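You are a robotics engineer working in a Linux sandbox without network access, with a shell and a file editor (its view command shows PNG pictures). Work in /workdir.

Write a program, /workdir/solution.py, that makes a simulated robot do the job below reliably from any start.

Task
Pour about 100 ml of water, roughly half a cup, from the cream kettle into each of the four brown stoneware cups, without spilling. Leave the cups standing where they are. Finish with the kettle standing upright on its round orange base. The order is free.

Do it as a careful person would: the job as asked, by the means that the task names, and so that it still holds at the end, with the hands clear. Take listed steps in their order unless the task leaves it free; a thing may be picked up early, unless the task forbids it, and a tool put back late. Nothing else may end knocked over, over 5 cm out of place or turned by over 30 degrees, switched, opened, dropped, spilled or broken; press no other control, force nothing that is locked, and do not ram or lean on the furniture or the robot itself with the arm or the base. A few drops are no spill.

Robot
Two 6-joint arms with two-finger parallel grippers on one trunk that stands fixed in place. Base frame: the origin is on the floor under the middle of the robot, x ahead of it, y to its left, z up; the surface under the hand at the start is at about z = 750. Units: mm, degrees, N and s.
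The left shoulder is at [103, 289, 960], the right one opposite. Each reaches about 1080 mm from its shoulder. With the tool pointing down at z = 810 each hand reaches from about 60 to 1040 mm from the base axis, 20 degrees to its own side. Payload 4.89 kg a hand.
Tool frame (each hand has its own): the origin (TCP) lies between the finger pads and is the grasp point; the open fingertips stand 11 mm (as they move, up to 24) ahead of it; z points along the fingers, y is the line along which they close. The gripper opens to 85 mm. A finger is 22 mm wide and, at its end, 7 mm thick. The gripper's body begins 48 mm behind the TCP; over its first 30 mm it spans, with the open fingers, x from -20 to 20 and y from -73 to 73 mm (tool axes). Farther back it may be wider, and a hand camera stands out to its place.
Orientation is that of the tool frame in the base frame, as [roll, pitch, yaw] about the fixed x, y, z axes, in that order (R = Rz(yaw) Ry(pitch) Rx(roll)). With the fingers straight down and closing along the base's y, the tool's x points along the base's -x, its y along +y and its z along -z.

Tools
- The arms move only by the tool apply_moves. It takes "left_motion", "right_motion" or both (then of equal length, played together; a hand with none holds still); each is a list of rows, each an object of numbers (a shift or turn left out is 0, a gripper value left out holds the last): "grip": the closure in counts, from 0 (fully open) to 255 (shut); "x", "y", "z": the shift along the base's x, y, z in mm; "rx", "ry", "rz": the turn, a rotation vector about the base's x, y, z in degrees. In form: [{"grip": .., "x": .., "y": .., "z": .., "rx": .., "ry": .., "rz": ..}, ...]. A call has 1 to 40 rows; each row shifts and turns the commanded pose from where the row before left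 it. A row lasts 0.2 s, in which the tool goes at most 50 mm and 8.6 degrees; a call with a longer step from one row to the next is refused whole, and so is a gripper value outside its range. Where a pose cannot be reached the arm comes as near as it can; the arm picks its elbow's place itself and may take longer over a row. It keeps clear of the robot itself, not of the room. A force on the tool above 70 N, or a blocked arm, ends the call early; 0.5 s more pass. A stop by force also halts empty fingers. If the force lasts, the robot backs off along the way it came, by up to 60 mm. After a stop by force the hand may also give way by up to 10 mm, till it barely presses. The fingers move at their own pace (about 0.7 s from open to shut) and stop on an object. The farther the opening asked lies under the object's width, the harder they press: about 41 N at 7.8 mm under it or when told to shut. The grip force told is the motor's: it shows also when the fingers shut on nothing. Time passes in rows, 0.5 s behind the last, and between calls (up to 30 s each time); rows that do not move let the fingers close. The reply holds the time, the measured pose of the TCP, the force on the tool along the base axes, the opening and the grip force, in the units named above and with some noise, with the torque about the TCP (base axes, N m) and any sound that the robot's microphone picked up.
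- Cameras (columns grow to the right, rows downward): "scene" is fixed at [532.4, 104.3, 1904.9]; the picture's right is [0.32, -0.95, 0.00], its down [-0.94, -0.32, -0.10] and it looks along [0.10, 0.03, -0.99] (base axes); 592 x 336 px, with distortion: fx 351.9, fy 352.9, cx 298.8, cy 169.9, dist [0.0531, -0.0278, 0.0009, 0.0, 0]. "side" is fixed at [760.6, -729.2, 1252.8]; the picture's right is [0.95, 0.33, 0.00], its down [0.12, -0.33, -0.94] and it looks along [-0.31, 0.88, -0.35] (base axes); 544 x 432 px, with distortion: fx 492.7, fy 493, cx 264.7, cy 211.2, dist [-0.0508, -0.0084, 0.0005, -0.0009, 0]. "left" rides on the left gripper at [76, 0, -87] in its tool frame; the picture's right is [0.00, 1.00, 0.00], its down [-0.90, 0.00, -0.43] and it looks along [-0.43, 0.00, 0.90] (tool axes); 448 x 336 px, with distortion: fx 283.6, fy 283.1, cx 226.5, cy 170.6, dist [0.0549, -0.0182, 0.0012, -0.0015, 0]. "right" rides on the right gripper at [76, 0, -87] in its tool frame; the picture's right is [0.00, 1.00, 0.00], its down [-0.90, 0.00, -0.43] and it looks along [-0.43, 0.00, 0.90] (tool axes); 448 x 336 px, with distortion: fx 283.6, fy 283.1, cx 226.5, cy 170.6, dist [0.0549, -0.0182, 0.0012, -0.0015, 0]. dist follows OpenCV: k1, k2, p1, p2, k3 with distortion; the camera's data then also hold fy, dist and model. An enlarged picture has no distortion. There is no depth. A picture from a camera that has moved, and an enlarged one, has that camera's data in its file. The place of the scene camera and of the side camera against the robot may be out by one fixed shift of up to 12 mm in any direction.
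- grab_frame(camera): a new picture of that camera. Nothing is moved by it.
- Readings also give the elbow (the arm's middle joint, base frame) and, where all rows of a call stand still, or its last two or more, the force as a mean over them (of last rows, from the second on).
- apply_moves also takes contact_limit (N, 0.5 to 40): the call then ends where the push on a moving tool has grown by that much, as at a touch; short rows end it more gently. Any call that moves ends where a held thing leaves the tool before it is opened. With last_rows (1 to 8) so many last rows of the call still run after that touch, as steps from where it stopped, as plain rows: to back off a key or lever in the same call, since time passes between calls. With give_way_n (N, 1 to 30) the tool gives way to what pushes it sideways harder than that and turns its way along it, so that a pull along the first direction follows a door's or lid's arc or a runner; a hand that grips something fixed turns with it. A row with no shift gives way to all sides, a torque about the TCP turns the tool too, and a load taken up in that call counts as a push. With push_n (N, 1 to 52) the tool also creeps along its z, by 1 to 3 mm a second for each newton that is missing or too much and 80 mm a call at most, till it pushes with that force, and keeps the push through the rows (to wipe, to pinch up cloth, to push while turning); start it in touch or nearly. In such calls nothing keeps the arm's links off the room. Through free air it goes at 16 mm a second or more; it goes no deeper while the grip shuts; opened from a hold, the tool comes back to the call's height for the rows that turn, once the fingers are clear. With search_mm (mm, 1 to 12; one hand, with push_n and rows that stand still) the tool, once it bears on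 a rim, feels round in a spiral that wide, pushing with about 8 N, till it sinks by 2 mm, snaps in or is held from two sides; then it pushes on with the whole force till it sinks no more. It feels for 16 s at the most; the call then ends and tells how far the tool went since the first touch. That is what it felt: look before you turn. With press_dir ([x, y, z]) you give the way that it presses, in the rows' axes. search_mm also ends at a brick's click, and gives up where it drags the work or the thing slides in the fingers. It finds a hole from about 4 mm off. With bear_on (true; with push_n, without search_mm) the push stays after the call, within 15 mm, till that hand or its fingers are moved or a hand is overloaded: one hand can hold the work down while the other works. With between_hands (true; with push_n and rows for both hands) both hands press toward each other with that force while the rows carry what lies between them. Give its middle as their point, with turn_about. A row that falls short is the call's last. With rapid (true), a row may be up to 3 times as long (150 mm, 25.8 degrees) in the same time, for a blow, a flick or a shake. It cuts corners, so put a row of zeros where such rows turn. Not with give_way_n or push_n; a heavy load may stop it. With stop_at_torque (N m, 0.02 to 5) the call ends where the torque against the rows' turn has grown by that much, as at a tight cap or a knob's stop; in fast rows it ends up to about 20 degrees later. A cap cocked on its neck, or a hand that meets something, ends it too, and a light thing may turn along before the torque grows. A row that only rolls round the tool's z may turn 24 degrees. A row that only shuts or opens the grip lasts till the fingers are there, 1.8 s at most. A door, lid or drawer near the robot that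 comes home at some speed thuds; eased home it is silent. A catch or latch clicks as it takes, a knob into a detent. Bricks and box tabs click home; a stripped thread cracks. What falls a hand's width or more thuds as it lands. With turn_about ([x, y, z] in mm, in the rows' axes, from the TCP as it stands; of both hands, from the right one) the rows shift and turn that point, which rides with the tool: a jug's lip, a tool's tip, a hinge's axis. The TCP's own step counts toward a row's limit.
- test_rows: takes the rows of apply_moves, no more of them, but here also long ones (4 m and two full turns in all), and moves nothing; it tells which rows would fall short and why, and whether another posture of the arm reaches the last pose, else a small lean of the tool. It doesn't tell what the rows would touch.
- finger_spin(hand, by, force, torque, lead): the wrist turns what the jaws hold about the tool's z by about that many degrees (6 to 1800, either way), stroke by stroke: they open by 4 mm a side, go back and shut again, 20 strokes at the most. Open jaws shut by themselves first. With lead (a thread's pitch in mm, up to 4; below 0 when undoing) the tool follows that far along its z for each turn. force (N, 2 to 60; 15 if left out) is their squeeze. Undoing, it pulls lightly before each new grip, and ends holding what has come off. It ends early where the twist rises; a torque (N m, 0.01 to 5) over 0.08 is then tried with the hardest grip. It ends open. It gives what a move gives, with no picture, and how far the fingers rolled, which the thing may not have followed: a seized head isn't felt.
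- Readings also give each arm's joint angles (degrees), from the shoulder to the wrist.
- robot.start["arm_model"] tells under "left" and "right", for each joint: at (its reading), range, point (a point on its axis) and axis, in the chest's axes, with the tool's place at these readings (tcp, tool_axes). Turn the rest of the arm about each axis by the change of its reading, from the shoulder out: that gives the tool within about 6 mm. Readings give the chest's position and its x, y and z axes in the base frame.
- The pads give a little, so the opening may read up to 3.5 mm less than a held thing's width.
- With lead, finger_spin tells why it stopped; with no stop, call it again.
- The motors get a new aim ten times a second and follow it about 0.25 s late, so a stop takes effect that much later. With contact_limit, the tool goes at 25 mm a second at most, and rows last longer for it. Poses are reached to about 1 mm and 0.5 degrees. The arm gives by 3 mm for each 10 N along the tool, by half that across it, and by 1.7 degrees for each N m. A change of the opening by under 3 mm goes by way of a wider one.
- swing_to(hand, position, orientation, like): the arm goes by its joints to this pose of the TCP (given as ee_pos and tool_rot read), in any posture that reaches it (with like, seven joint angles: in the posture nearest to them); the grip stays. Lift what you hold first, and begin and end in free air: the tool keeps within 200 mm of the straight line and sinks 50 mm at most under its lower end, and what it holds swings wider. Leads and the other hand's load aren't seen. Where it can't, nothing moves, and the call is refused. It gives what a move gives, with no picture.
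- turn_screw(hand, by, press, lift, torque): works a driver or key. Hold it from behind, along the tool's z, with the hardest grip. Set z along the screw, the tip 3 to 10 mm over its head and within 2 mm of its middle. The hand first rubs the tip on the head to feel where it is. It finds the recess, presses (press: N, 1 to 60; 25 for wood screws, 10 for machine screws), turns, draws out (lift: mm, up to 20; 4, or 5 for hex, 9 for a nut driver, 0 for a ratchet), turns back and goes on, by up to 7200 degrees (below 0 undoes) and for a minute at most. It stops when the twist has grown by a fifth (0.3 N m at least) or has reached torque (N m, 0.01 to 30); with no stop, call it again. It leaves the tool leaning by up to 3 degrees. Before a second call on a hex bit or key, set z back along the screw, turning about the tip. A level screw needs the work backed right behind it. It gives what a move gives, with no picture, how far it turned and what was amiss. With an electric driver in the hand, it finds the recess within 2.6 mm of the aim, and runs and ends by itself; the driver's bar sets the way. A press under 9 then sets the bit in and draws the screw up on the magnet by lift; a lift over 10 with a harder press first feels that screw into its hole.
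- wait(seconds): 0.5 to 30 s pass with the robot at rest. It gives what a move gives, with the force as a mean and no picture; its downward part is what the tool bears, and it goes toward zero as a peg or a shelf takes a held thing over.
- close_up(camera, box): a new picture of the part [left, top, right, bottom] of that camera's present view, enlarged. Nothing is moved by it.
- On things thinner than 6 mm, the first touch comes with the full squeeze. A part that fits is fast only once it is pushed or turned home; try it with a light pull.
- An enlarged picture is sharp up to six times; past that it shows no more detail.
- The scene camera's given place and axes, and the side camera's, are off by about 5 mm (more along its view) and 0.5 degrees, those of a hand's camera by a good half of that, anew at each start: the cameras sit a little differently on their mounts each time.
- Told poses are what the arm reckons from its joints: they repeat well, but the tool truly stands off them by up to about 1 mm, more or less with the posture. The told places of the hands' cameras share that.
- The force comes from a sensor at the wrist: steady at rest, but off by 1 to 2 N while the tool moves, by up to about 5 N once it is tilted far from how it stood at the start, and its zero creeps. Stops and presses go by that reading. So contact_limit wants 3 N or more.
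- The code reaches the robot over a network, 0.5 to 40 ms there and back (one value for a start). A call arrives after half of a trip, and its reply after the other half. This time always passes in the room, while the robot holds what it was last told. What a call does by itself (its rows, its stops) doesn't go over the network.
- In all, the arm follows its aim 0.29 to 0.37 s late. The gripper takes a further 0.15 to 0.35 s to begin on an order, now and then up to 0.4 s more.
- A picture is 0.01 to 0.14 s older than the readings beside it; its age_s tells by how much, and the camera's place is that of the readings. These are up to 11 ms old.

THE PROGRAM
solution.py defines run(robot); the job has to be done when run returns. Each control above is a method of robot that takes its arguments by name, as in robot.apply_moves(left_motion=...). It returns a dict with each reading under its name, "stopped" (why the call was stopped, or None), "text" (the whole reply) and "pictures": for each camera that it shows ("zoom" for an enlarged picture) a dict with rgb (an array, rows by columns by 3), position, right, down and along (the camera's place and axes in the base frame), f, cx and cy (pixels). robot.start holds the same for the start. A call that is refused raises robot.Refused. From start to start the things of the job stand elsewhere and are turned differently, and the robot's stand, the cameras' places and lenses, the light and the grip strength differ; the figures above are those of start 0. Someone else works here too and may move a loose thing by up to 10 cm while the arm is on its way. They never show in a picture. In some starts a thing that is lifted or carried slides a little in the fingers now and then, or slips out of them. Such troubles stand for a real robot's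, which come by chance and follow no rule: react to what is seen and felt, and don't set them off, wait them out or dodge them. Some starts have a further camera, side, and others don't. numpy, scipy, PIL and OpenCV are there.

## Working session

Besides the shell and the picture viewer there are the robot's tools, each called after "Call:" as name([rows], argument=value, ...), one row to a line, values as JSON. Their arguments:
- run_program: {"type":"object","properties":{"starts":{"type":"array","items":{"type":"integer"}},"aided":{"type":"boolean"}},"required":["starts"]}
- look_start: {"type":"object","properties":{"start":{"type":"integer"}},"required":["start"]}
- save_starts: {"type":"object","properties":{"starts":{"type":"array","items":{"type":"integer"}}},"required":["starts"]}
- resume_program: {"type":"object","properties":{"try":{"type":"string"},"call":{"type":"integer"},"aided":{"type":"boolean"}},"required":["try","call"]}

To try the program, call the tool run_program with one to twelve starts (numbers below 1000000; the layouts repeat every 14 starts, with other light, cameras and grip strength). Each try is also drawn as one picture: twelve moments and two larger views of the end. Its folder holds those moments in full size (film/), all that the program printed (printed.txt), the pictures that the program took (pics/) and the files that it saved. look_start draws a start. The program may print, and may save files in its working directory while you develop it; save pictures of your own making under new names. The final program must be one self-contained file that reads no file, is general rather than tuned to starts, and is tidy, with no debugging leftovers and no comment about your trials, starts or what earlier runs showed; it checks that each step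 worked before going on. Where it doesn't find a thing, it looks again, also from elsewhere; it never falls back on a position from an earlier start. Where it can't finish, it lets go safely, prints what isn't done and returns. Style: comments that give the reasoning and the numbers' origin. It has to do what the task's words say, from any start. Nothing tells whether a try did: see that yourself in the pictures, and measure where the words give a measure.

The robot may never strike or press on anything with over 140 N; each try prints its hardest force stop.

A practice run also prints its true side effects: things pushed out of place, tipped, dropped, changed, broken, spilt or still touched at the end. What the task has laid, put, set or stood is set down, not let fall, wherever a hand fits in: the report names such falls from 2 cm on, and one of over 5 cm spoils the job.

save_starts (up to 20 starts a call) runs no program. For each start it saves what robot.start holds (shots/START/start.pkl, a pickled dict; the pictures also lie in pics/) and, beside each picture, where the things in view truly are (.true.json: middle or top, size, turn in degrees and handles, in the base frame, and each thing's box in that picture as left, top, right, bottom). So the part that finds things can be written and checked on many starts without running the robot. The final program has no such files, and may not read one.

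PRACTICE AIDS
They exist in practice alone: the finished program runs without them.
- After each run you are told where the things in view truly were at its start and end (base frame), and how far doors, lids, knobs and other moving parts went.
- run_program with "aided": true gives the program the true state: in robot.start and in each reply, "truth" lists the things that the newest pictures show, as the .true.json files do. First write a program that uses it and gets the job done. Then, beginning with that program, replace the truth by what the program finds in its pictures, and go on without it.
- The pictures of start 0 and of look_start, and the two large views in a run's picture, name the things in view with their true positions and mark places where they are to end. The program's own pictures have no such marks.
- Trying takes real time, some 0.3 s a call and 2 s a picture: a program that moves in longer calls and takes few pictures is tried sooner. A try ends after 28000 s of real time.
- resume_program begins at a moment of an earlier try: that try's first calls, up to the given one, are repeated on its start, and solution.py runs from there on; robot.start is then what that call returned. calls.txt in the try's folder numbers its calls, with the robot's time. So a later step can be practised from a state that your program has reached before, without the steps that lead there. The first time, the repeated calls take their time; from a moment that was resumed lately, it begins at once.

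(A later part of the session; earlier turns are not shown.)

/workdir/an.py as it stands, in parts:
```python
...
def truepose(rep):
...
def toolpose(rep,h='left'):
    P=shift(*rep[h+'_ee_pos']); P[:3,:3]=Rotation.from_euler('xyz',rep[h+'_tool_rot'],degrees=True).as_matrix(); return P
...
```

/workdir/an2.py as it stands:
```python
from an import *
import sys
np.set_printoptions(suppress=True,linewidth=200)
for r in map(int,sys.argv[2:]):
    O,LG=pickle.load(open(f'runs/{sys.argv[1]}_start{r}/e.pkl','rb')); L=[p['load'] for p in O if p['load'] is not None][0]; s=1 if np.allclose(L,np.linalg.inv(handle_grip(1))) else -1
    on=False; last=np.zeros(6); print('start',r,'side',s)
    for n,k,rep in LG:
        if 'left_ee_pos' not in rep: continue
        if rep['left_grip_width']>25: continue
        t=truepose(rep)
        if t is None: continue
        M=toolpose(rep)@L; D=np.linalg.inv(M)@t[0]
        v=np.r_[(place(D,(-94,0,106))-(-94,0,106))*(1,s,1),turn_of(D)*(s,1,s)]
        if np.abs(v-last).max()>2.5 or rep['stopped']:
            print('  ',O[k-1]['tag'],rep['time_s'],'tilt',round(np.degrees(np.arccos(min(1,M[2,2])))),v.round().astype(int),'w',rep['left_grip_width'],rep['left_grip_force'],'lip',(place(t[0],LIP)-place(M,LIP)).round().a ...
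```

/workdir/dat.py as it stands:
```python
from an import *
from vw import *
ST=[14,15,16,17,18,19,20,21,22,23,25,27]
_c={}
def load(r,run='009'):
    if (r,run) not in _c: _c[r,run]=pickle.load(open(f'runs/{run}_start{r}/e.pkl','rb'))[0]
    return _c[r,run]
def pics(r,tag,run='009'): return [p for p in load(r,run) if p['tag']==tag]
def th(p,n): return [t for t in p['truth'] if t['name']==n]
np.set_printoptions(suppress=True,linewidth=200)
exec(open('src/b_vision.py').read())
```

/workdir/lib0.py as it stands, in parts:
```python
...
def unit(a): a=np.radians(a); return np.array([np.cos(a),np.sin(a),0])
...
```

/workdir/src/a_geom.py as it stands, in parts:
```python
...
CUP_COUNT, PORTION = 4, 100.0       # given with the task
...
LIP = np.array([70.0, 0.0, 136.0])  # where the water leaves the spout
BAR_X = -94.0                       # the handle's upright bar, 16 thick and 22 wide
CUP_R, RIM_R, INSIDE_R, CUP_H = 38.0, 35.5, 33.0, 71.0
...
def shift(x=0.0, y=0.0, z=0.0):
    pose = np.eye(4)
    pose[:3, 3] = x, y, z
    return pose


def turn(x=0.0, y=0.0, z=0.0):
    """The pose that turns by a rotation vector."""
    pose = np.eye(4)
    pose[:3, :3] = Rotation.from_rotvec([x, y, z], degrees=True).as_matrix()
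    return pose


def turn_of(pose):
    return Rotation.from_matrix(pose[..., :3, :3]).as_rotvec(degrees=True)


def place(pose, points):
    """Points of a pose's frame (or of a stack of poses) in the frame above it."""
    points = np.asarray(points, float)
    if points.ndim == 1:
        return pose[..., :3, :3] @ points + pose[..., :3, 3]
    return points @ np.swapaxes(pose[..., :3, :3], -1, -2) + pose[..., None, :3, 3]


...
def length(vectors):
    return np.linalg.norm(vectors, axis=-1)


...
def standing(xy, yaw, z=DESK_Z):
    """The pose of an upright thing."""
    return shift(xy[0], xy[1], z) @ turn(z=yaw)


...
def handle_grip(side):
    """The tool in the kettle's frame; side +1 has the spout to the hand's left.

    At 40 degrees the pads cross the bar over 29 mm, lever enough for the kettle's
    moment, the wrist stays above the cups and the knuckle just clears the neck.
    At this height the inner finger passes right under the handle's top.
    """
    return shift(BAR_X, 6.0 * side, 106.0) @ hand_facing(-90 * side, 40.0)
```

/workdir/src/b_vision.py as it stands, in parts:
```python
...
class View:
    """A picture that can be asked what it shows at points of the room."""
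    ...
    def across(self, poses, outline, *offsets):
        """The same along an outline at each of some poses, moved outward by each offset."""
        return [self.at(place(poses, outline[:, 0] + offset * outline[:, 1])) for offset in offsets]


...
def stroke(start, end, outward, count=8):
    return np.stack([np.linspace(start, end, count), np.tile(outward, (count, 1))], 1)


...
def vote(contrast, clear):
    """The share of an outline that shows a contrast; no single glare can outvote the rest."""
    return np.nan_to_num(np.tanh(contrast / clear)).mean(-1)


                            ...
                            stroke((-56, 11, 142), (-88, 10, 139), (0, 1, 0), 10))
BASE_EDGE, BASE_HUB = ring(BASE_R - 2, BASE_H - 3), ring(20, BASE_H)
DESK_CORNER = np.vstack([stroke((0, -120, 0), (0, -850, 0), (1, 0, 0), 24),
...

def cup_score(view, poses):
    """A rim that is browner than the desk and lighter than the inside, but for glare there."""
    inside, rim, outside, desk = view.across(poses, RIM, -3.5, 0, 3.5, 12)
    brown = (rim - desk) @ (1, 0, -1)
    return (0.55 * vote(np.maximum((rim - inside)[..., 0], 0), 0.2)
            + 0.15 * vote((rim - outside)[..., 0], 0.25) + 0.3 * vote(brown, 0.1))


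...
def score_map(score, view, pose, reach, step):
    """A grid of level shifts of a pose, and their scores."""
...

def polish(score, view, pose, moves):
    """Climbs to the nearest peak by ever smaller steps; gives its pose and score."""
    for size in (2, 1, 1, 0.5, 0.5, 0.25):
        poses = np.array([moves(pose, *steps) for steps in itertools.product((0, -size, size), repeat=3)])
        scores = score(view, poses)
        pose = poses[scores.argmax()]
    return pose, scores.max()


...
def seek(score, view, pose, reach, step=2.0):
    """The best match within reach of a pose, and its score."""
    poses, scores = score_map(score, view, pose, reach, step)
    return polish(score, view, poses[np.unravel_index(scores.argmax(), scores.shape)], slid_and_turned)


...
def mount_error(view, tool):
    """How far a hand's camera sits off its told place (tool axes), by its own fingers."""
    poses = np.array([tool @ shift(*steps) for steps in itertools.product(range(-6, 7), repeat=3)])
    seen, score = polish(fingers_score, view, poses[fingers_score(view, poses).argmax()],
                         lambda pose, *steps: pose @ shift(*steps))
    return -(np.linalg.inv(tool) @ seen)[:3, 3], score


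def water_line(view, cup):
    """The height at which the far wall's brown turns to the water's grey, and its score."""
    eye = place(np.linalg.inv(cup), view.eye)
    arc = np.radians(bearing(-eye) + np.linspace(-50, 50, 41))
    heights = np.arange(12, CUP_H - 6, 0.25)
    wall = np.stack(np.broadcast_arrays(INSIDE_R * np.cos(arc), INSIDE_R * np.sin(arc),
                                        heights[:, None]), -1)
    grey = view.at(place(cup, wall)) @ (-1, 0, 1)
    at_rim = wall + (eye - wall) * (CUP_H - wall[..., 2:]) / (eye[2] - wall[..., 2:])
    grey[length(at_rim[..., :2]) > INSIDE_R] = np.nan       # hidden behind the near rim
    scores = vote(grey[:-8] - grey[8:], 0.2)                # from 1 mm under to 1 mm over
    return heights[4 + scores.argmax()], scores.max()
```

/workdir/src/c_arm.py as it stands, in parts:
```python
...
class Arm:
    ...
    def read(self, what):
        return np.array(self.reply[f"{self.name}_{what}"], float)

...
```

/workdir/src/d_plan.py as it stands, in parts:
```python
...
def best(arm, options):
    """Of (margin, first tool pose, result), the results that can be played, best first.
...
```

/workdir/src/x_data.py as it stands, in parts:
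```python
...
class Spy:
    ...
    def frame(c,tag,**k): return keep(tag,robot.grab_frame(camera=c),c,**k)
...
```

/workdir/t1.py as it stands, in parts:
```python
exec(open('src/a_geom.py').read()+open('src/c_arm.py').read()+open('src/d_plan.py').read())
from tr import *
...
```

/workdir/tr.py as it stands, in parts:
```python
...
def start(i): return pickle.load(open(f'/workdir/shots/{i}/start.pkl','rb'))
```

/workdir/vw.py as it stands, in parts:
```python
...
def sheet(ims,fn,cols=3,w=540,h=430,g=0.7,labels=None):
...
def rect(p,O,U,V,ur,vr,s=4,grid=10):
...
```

```bash
cd /workdir && cat > t3.py <<'E'
from dat import *
Z=np.zeros(3)
for r in ST:
    o=f'{r}'
    for p in pics(r,'s_pour'):
        v=View(p,Z); c,cs=seek(cup_score,v,standing(p['at'],0),30); d=c[:3,3]-standing(p['at'],0)[:3,3]
        M=p['tool']@p['load']; k,s=seek(lid_score,View(p,-d),M,40,1.5); t=truepose(p)
        e=(place(k,(0,0,147))-place(t[0],(0,0,147)))[:2] if t else np.zeros(2)*np.nan
        o+=f' | c{cs:.2f} k{s:.2f} off {length(k[:2,3]-M[:2,3]):.0f} err {length(e):.0f}'
    print(o)
for r in (14,17,19,23,25,27):
    O,LG=pickle.load(open(f'runs/009_start{r}/e.pkl','rb')); L=[p['load'] for p in O if p['load'] is not None][0]; T=[]
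    for n,k,rep in LG:
        if 'left_ee_pos' in rep and rep['left_grip_width']<25:
            t=truepose(rep); T.append((np.degrees(np.arccos(min(1,(toolpose(rep)@L)[2,2]))),np.degrees(np.arcsin(-t[0][2,0])) if t else 0))
    print(r,[p['tilts'][1] for p in O if 'tilts' in p][0],[np.round(T[i],1).tolist() for i in range(1,len(T)-1) if T[i][0]>41 and T[i][0]>T[i+1][0]+1])
E
python t3.py
```

```text
14 | c0.78 k0.53 off 5 err 1 | c0.72 k0.43 off 10 err 1 | c0.72 k0.35 off 10 err 1 | c0.82 k0.42 off 19 err 5
15 | c0.73 k0.71 off 8 err 1 | c0.57 k0.26 off 8 err 3 | c0.58 k0.41 off 10 err 1 | c0.56 k0.43 off 14 err 6
16 | c0.43 k0.48 off 4 err 3 | c0.57 k0.57 off 4 err 2 | c0.59 k0.86 off 3 err 2 | c0.59 k0.81 off 2 err 2
17 | c0.68 k0.80 off 1 err 2 | c0.64 k0.75 off 2 err 2 | c0.69 k0.71 off 22 err 6 | c0.71 k0.49 off 20 err 7
18 | c0.65 k0.78 off 2 err 1 | c0.67 k0.22 off 15 err 2 | c0.67 k0.30 off 19 err 3
19 | c0.59 k0.59 off 3 err 2 | c0.72 k0.94 off 1 err 1 | c0.65 k0.89 off 1 err 0
20 | c0.26 k0.26 off 3 err 3 | c0.49 k0.39 off 5 err 5
21 | c0.65 k0.32 off 3 err 3 | c0.66 k0.90 off 2 err 2
22 | c0.56 k0.19 off 5 err 3 | c0.70 k0.65 off 3 err 1 | c0.73 k0.52 off 2 err 1 | c0.66 k0.95 off 1 err 2
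23 | c0.75 k0.90 off 0 err 0 | c0.55 k0.91 off 1 err 1 | c0.72 k0.92 off 1 err 0 | c0.28 k0.47 off 14 err 15
25 | c0.59 k0.68 off 5 err 3 | c0.72 k0.92 off 3 err 1 | c0.59 k0.86 off 3 err 1 | c0.80 k0.94 off 2 err 0
27 | c0.56 k0.35 off 4 err 3 | c0.64 k0.53 off 2 err 1 | c0.77 k0.94 off 1 err 0 | c0.66 k0.52 off 4 err 2
14 52 [[47.7, 48.6], [51.9, 52.7], [58.8, 59.7], [67.9, 68.5], [73.9, 74.9]]
17 56 [[51.9, 52.8], [55.9, 56.7], [62.8, 63.6], [71.9, 73.0], [77.7, 78.9]]
19 64 [[59.7, 60.4], [63.9, 64.5], [71.1, 71.7], [80.1, 80.7]]
23 52 [[47.7, 49.1], [51.7, 53.0], [58.4, 59.3], [67.8, 68.8], [73.6, 74.2]]
25 55 [[45.8, 46.7], [54.7, 55.3], [60.8, 61.3], [64.8, 65.3], [71.6, 72.0]]
27 63 [[54.2, 54.9], [62.8, 63.5], [68.8, 69.3], [72.5, 72.9], [80.0, 80.1]]
```

```bash
cd /workdir && python an2.py 009 17 21 23 | cut -c1-110; cat > t3.py <<'E'
from dat import *
ims=[pics(r,'s_pour')[i]['rgb'] for r,i in ((20,0),(20,1),(23,3),(16,0),(22,0),(17,2))]
sheet(ims,'v/a.png',cols=3,w=500,h=284,g=0.8)
E
python t3.py
```

```text
start 17 side -1
   grip 22.3 tilt 0 [1 0 0 1 3 3] w 15.6 31.8 lip [ 1  8 -8]
   s_pour 65.9 tilt 0 [ 1 -1 -2  4  1  1] w 14.8 31.6 lip [-1  1 -6]
   s_pour 87.3 tilt 27 [ 1 -3 -4  6  1  0] w 14.5 31.8 lip [ 6  4 -7]
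   s_pour 90.0 tilt 1 [  1  -8 -10  10   2  -1] w 14.8 32.2 lip [ 14  -5 -15]
   c_w 92.9 tilt 0 [  1 -11 -12  12   2  -1] w 14.8 32.4 lip [ 19  -7 -18]
   b_look 151.5 tilt 1 [  1 -11 -13  11   1  -1] w 14.5 32.0 lip [  5  18 -16]
start 21 side -1
   grip 22.0 tilt 1 [1 1 0 1 2 3] w 15.2 30.1 lip [ 0 -9 -5]
   grip 48.3 tilt 27 [ 1 -1 -3  5  1  1] w 14.7 29.7 lip [-1  2 -5]
   b_look 124.5 tilt 1 [ 1 -4 -5  7  1  1] w 14.4 29.7 lip [ 3  5 -8]
start 23 side 1
   grip 22.0 tilt 1 [ 1 -1  0  1  5  4] w 16.8 32.1 lip [  6   7 -16]
   grip 25.6 tilt 26 [ 1 -1 -1  1  2  2] w 15.3 32.8 lip [ 0  3 -7]
   b_look 147.7 tilt 1 [ 1  0 -2  1  1  1] w 14.4 32.6 lip [-1  0 -4]
```

View /workdir/v/a.png

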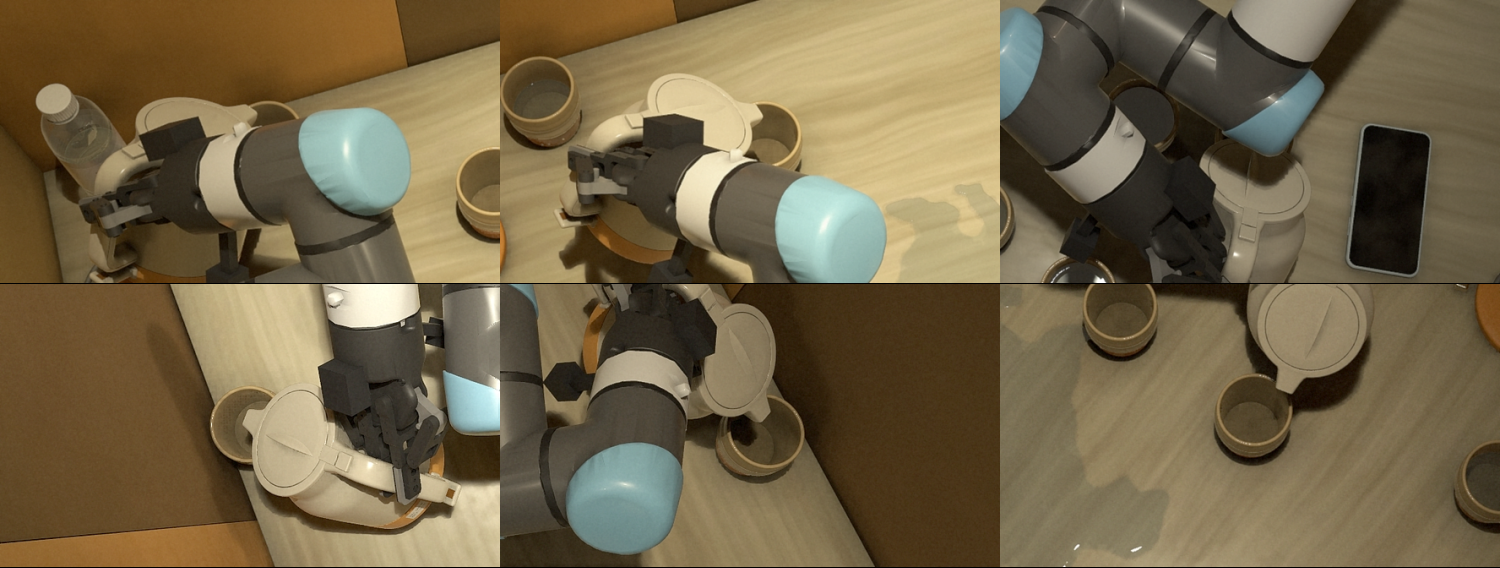

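```bash
cd /workdir && cat > t3.py <<'E'
from dat import *
Z=np.zeros(3); ims=[]
for r in (14,15,19,23):
    p=pics(r,'fingers')[0]; m,s=mount_error(View(p,Z),p['tool'])
    p=dict(pics(r,'grip')[0]); p['position']=p['position']+p['tool'][:3,:3]@m; K=p['tool']@pics(r,'c_0')[0]['load']
    ims.append(rect(p,K[:3,3],K[:3,0],K[:3,2],(-115,-25),(-5,125),s=5,grid=10))
sheet(ims,'v/a.png',cols=4,w=450,h=650,g=0.7)
E
python t3.py
```

```text
(no output)
```

View /workdir/v/a.png

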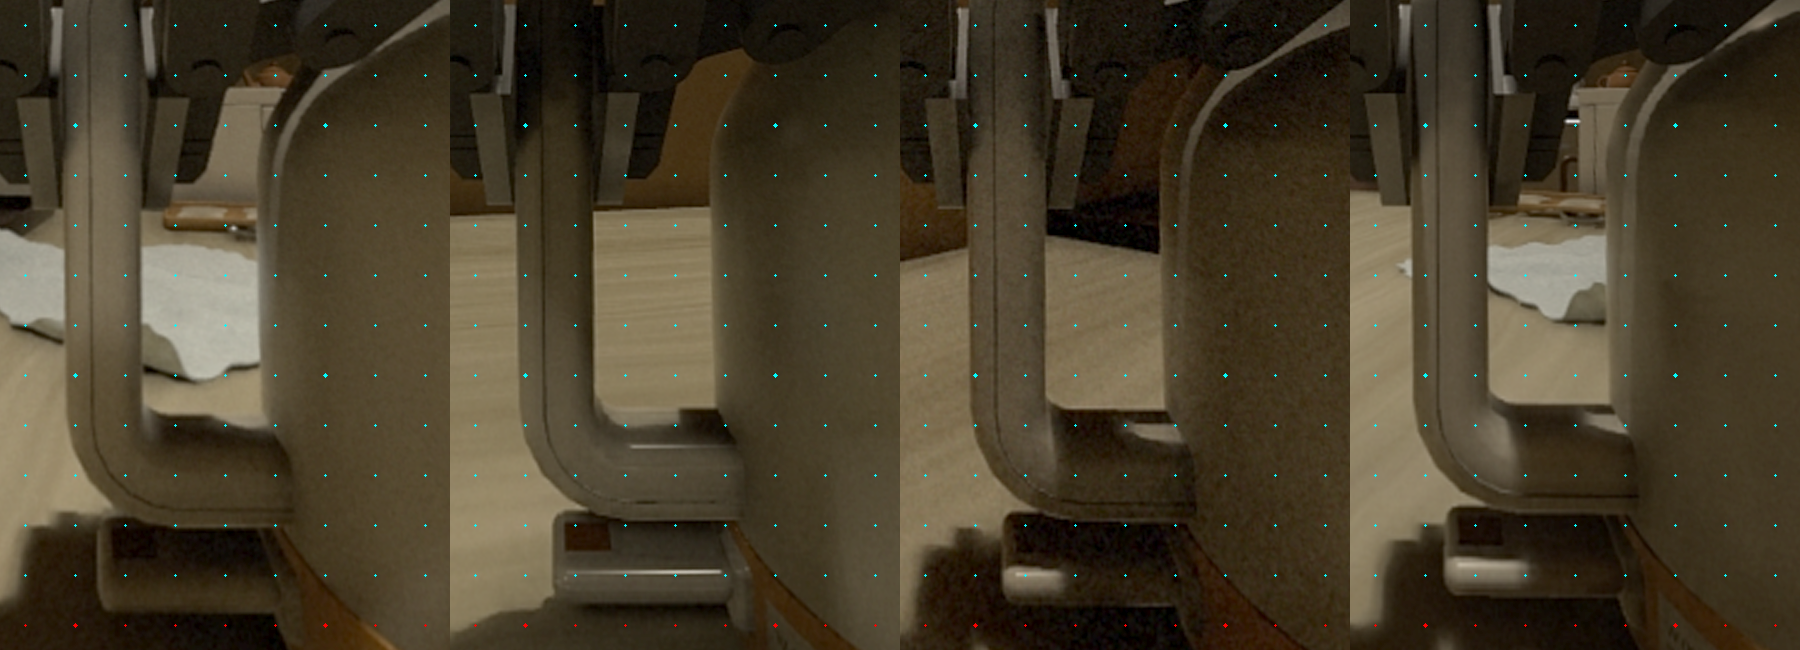

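```bash
cd /workdir && python - <<'E'
s=open('src/b_vision.py').read()
s=s.replace('''BASE_EDGE, BASE_HUB =''','''# The handle from the side: its bar, the loop's floor, the bend, the underside, the switch
# beneath it and the belly.
HANDLE_SIDE = np.vstack([stroke((-101.5, 0, 44), (-101.5, 0, 80), (1, 0, 0)),
                         stroke((-86.5, 0, 49), (-86.5, 0, 80), (1, 0, 0)),
                         stroke((-81, 0, 43.5), (-65, 0, 43.5), (0, 0, 1)),
                         stroke((-98.5, 0, 31), (-92, 0, 24.5), (0.7, 0, 0.7)),
                         stroke((-82, 0, 21.5), (-60, 0, 21.5), (0, 0, 1)),
                         stroke((-90, 0, 4.7), (-64, 0, 4.7), (0, 0, 1)),
                         stroke((-94.7, 0, 8), (-94.7, 0, 19), (1, 0, 0), 4),
                         stroke((-62.3, 0, 48), (-62.8, 0, 90), (1, 0, 0))])
BASE_EDGE, BASE_HUB =''')
s=s.replace('''def cup_score''','''def handle_score(view, poses):
    one, other = view.across(poses, HANDLE_SIDE, -0.8, 0.8)
    return vote(length(one - other), 0.4)


def cup_score''')
a=s.index('def polish'); b=s.index('def water_line')
s=s[:a]+'''def fit(score, view, posed, *trials):
    """Tries posed() with all the trial values, then with ever finer ones round the best.

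    Gives the best pose, its score and its values.
    """
    for size in (1, 0.5, 0.25, 0):
        tried = np.array(list(itertools.product(*trials)))
        scores = score(view, np.array([posed(*values) for values in tried]))
        values = tried[scores.argmax()]
        trials = values[:, None] + size * np.array([0, -1, 1, -2, 2])
    return posed(*values), scores.max(), values


def settle(score, view, pose, yaws=(0,)):
    """The best level shift and turn near a pose, and its score."""
    return fit(score, view, lambda x, y, yaw: shift(x, y) @ pose @ turn(z=yaw), [0], [0], yaws)[:2]


def seek(score, view, pose, reach, step=2.0):
    """The best match within reach of a pose, and its score."""
    poses, scores = score_map(score, view, pose, reach, step)
    return settle(score, view, poses[np.unravel_index(scores.argmax(), scores.shape)])


def find_kettle(view, pose, reach):
    """First the round lid, then the turn at which spout and handle fit."""
    lid, _ = seek(lid_score, view, pose, reach, 1.5)
    return settle(kettle_score, view, lid, range(0, 360, 2))


def find_cups(view, pose, reach):
    """Poses and scores of the best cups; no two can stand closer than their width."""
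    poses, scores = score_map(cup_score, view, pose, reach, 2.0)
    for _ in range(CUP_COUNT):
        found = poses[np.unravel_index(scores.argmax(), scores.shape)]
        scores[length(poses[..., :2, 3] - found[:2, 3]) < 1.8 * CUP_R] = -1
        yield settle(cup_score, view, found)


def mount_error(view, tool):
    """How far a hand's camera sits off its told place (tool axes), by its own open fingers."""
    _, score, seen = fit(fingers_score, view, lambda *steps: tool @ shift(*steps), *[range(-7, 8)] * 3)
    return -seen, score


'''+s[b:]
open('src/b_vision.py','w').write(s)
s=open('src/a_geom.py').read()
s+='''def drooping(lean, sag, drop=0.0):
    """How the kettle gives in the jaws, as a pose in its own frame.

    Its moment pries weak jaws apart: it sags, and swivels by three quarters as much.
    When the pads lose hold it slides down the sloping finger, on which the edge of the
    handle's top then hangs: it leans by about a degree for each millimetre.
    """
    hold = shift(BAR_X, 0, GRIP_Z)
    return lambda side: (hold @ shift(0, -0.8 * lean * side, -0.8 * lean - drop)
                         @ turn(lean * side, sag, 0.75 * sag * side) @ np.linalg.inv(hold))


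'''
s=s.replace("def drooping(lean, sag, drop=0.0):","def drooping(side, lean, sag, drop):").replace("""    return lambda side: (hold @ shift(0, -0.8 * lean * side, -0.8 * lean - drop)
                         @ turn""","""    return (hold @ shift(0, -0.8 * lean * side, -0.8 * lean - drop)
            @ turn""")
s=s.replace("BAR_X = -94.0                       # the handle's upright bar, 16 thick and 22 wide","BAR_X, GRIP_Z = -94.0, 106.0        # the hold on the handle's bar, 16 thick and 22 wide").replace("6.0 * side, 106.0","6.0 * side, GRIP_Z")
open('src/a_geom.py','w').write(s)
E
cat > t3.py <<'E'
from dat import *
Z=np.zeros(3)
for r in ST:
    p=pics(r,'fingers')[0]; m,s=mount_error(View(p,Z),p['tool']); V=lambda p:View(p,p['tool'][:3,:3]@m)
    p=pics(r,'k_pre')[0]; K=truepose(p)[0]; k,s,v=fit(handle_score,V(p),lambda x,yaw:K@turn(z=yaw)@shift(x),range(-5,6),range(-5,6))
    rng=np.random.default_rng(0); bad=[]
    for i in range(12):
        K2=K@turn(z=rng.uniform(-20,20))@shift(*unit(rng.uniform(0,360))*rng.uniform(25,100)); bad.append(fit(handle_score,V(p),lambda x,yaw:K2@turn(z=yaw)@shift(x),range(-5,6),range(-5,6))[1])
    print(r,v,round(s,2),np.sort(bad)[-3:].round(2))
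for r,side in ((3,-1),(1,1)):
    E=pickle.load(open(f'runs/007_start{r}/e.pkl','rb')); st=start(r); cp=lambda p:np.vstack([np.column_stack([p['right'],p['down'],p['along'],p['position']]),[0,0,0,1]])
    X=np.linalg.inv(cp(st['pictures']['left']))@toolpose(st); p=E[1]; m,s=mount_error(View(p,Z),cp(p)@X)
    for p in E:
        if p['tag'] in('grip','lift','c_look','b_look','b_high','b_low'):
            T=cp(p)@X; M=T@np.linalg.inv(handle_grip(side)); k,s,v=fit(handle_score,View(p,T[:3,:3]@m),lambda a,b:M@drooping(side,a,b,0),range(-2,17),range(-1,13))
            t=truepose(p['rep'])[0]; print(r,p['tag'],v,round(s,2),(turn_of(np.linalg.inv(M)@t)*(side,1,side)).round(1),'lip',(place(np.linalg.inv(k)@t,LIP)-LIP).round(),'foot',place(np.linalg.inv(k)@t,Z).round())
E
python t3.py
```

```text
14 [-1.  1.] 0.78 [0.32 0.37 0.47]
15 [0.75 0.25] 0.88 [0.35 0.4  0.7 ]
16 [1.   1.25] 0.9 [0.36 0.4  0.55]
17 [-1.25 -1.5 ] 0.93 [0.37 0.37 0.64]
18 [-1.25  1.  ] 0.92 [0.28 0.31 0.59]
19 [0.5 0.5] 0.93 [0.34 0.37 0.54]
20 [ 1.  -1.5] 0.93 [0.29 0.36 0.65]
21 [ 1.   -1.25] 0.84 [0.31 0.31 0.58]
22 [0.  0.5] 0.91 [0.31 0.32 0.49]
23 [-0.5  -0.75] 0.91 [0.39 0.45 0.66]
25 [-0.75 -2.  ] 0.76 [0.4  0.44 0.63]
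27 [-1.25  0.75] 0.89 [0.38 0.38 0.68]
3 grip [ 1.  -1.5] 0.93 [0.2 0.1 0. ] lip [-0. -5. -4.] foot [-4. -1. -2.]
3 lift [2.  3.5] 0.79 [2.6 4.5 4.5] lip [-0. -7. -2.] foot [-3. -6. -0.]
3 c_look [3.  2.5] 0.85 [2.8 4.8 4.8] lip [  0. -11.  -4.] foot [-5. -7. -1.]
3 c_look [3.5 1.5] 0.73 [2.7 2.8 3.8] lip [  1. -11.  -2.] foot [-2. -6. -1.]
3 c_look [5.5 0. ] 0.84 [5.4 1.6 0.9] lip [ 1. -5. -4.] foot [-2. -3. -2.]
3 c_look [6. 0.] 0.85 [5.5 1.4 1. ] lip [ 2. -6. -4.] foot [-2. -3. -2.]
3 b_look [6.   0.25] 0.8 [5.9 1.2 1.1] lip [ 1. -6. -3.] foot [-1. -4. -1.]
3 b_high [8.75 0.  ] 0.75 [ 9.2  1.5 -0.3] lip [ 1. -1. -5.] foot [-2. -3. -3.]
3 b_low [8.75 0.5 ] 0.77 [ 9.1  1.4 -0.2] lip [ 1. -0. -3.] foot [-1. -2. -2.]
1 grip [-1.   -0.25] 0.87 [ 0.   0.3 -0.4] lip [ 1. -1. -1.] foot [-1.  1.  0.]
1 lift [0.5  0.75] 0.84 [0.5 1.8 1.3] lip [ 1.  3. -1.] foot [-1.  2.  0.]
1 c_look [0.25 1.25] 0.89 [0.5 2.  1.3] lip [ 2.  2. -1.] foot [0. 2. 0.]
1 c_look [0.5 1. ] 0.75 [0.8 1.9 1.6] lip [ 2.  3. -1.] foot [0. 3. 1.]
1 c_look [0.5 0.5] 0.82 [0.8 1.3 1. ] lip [ 2.  3. -1.] foot [0. 3. 0.]
1 c_look [1. 0.] 0.8 [0.7 1.1 1.1] lip [ 2.  5. -2.] foot [-1.  3. -0.]
1 b_look [-1.5   0.75] 0.76 [0.8 1.  0.8] lip [ 2. -1. -1.] foot [ 1.  4. -1.]
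1 b_high [1.25 0.75] 0.86 [1.1 1.3 1.4] lip [1. 4. 1.] foot [-0.  2.  1.]
1 b_low [1.25 0.75] 0.88 [1.  1.3 1.3] lip [1. 4. 0.] foot [-0.  2.  1.]
```

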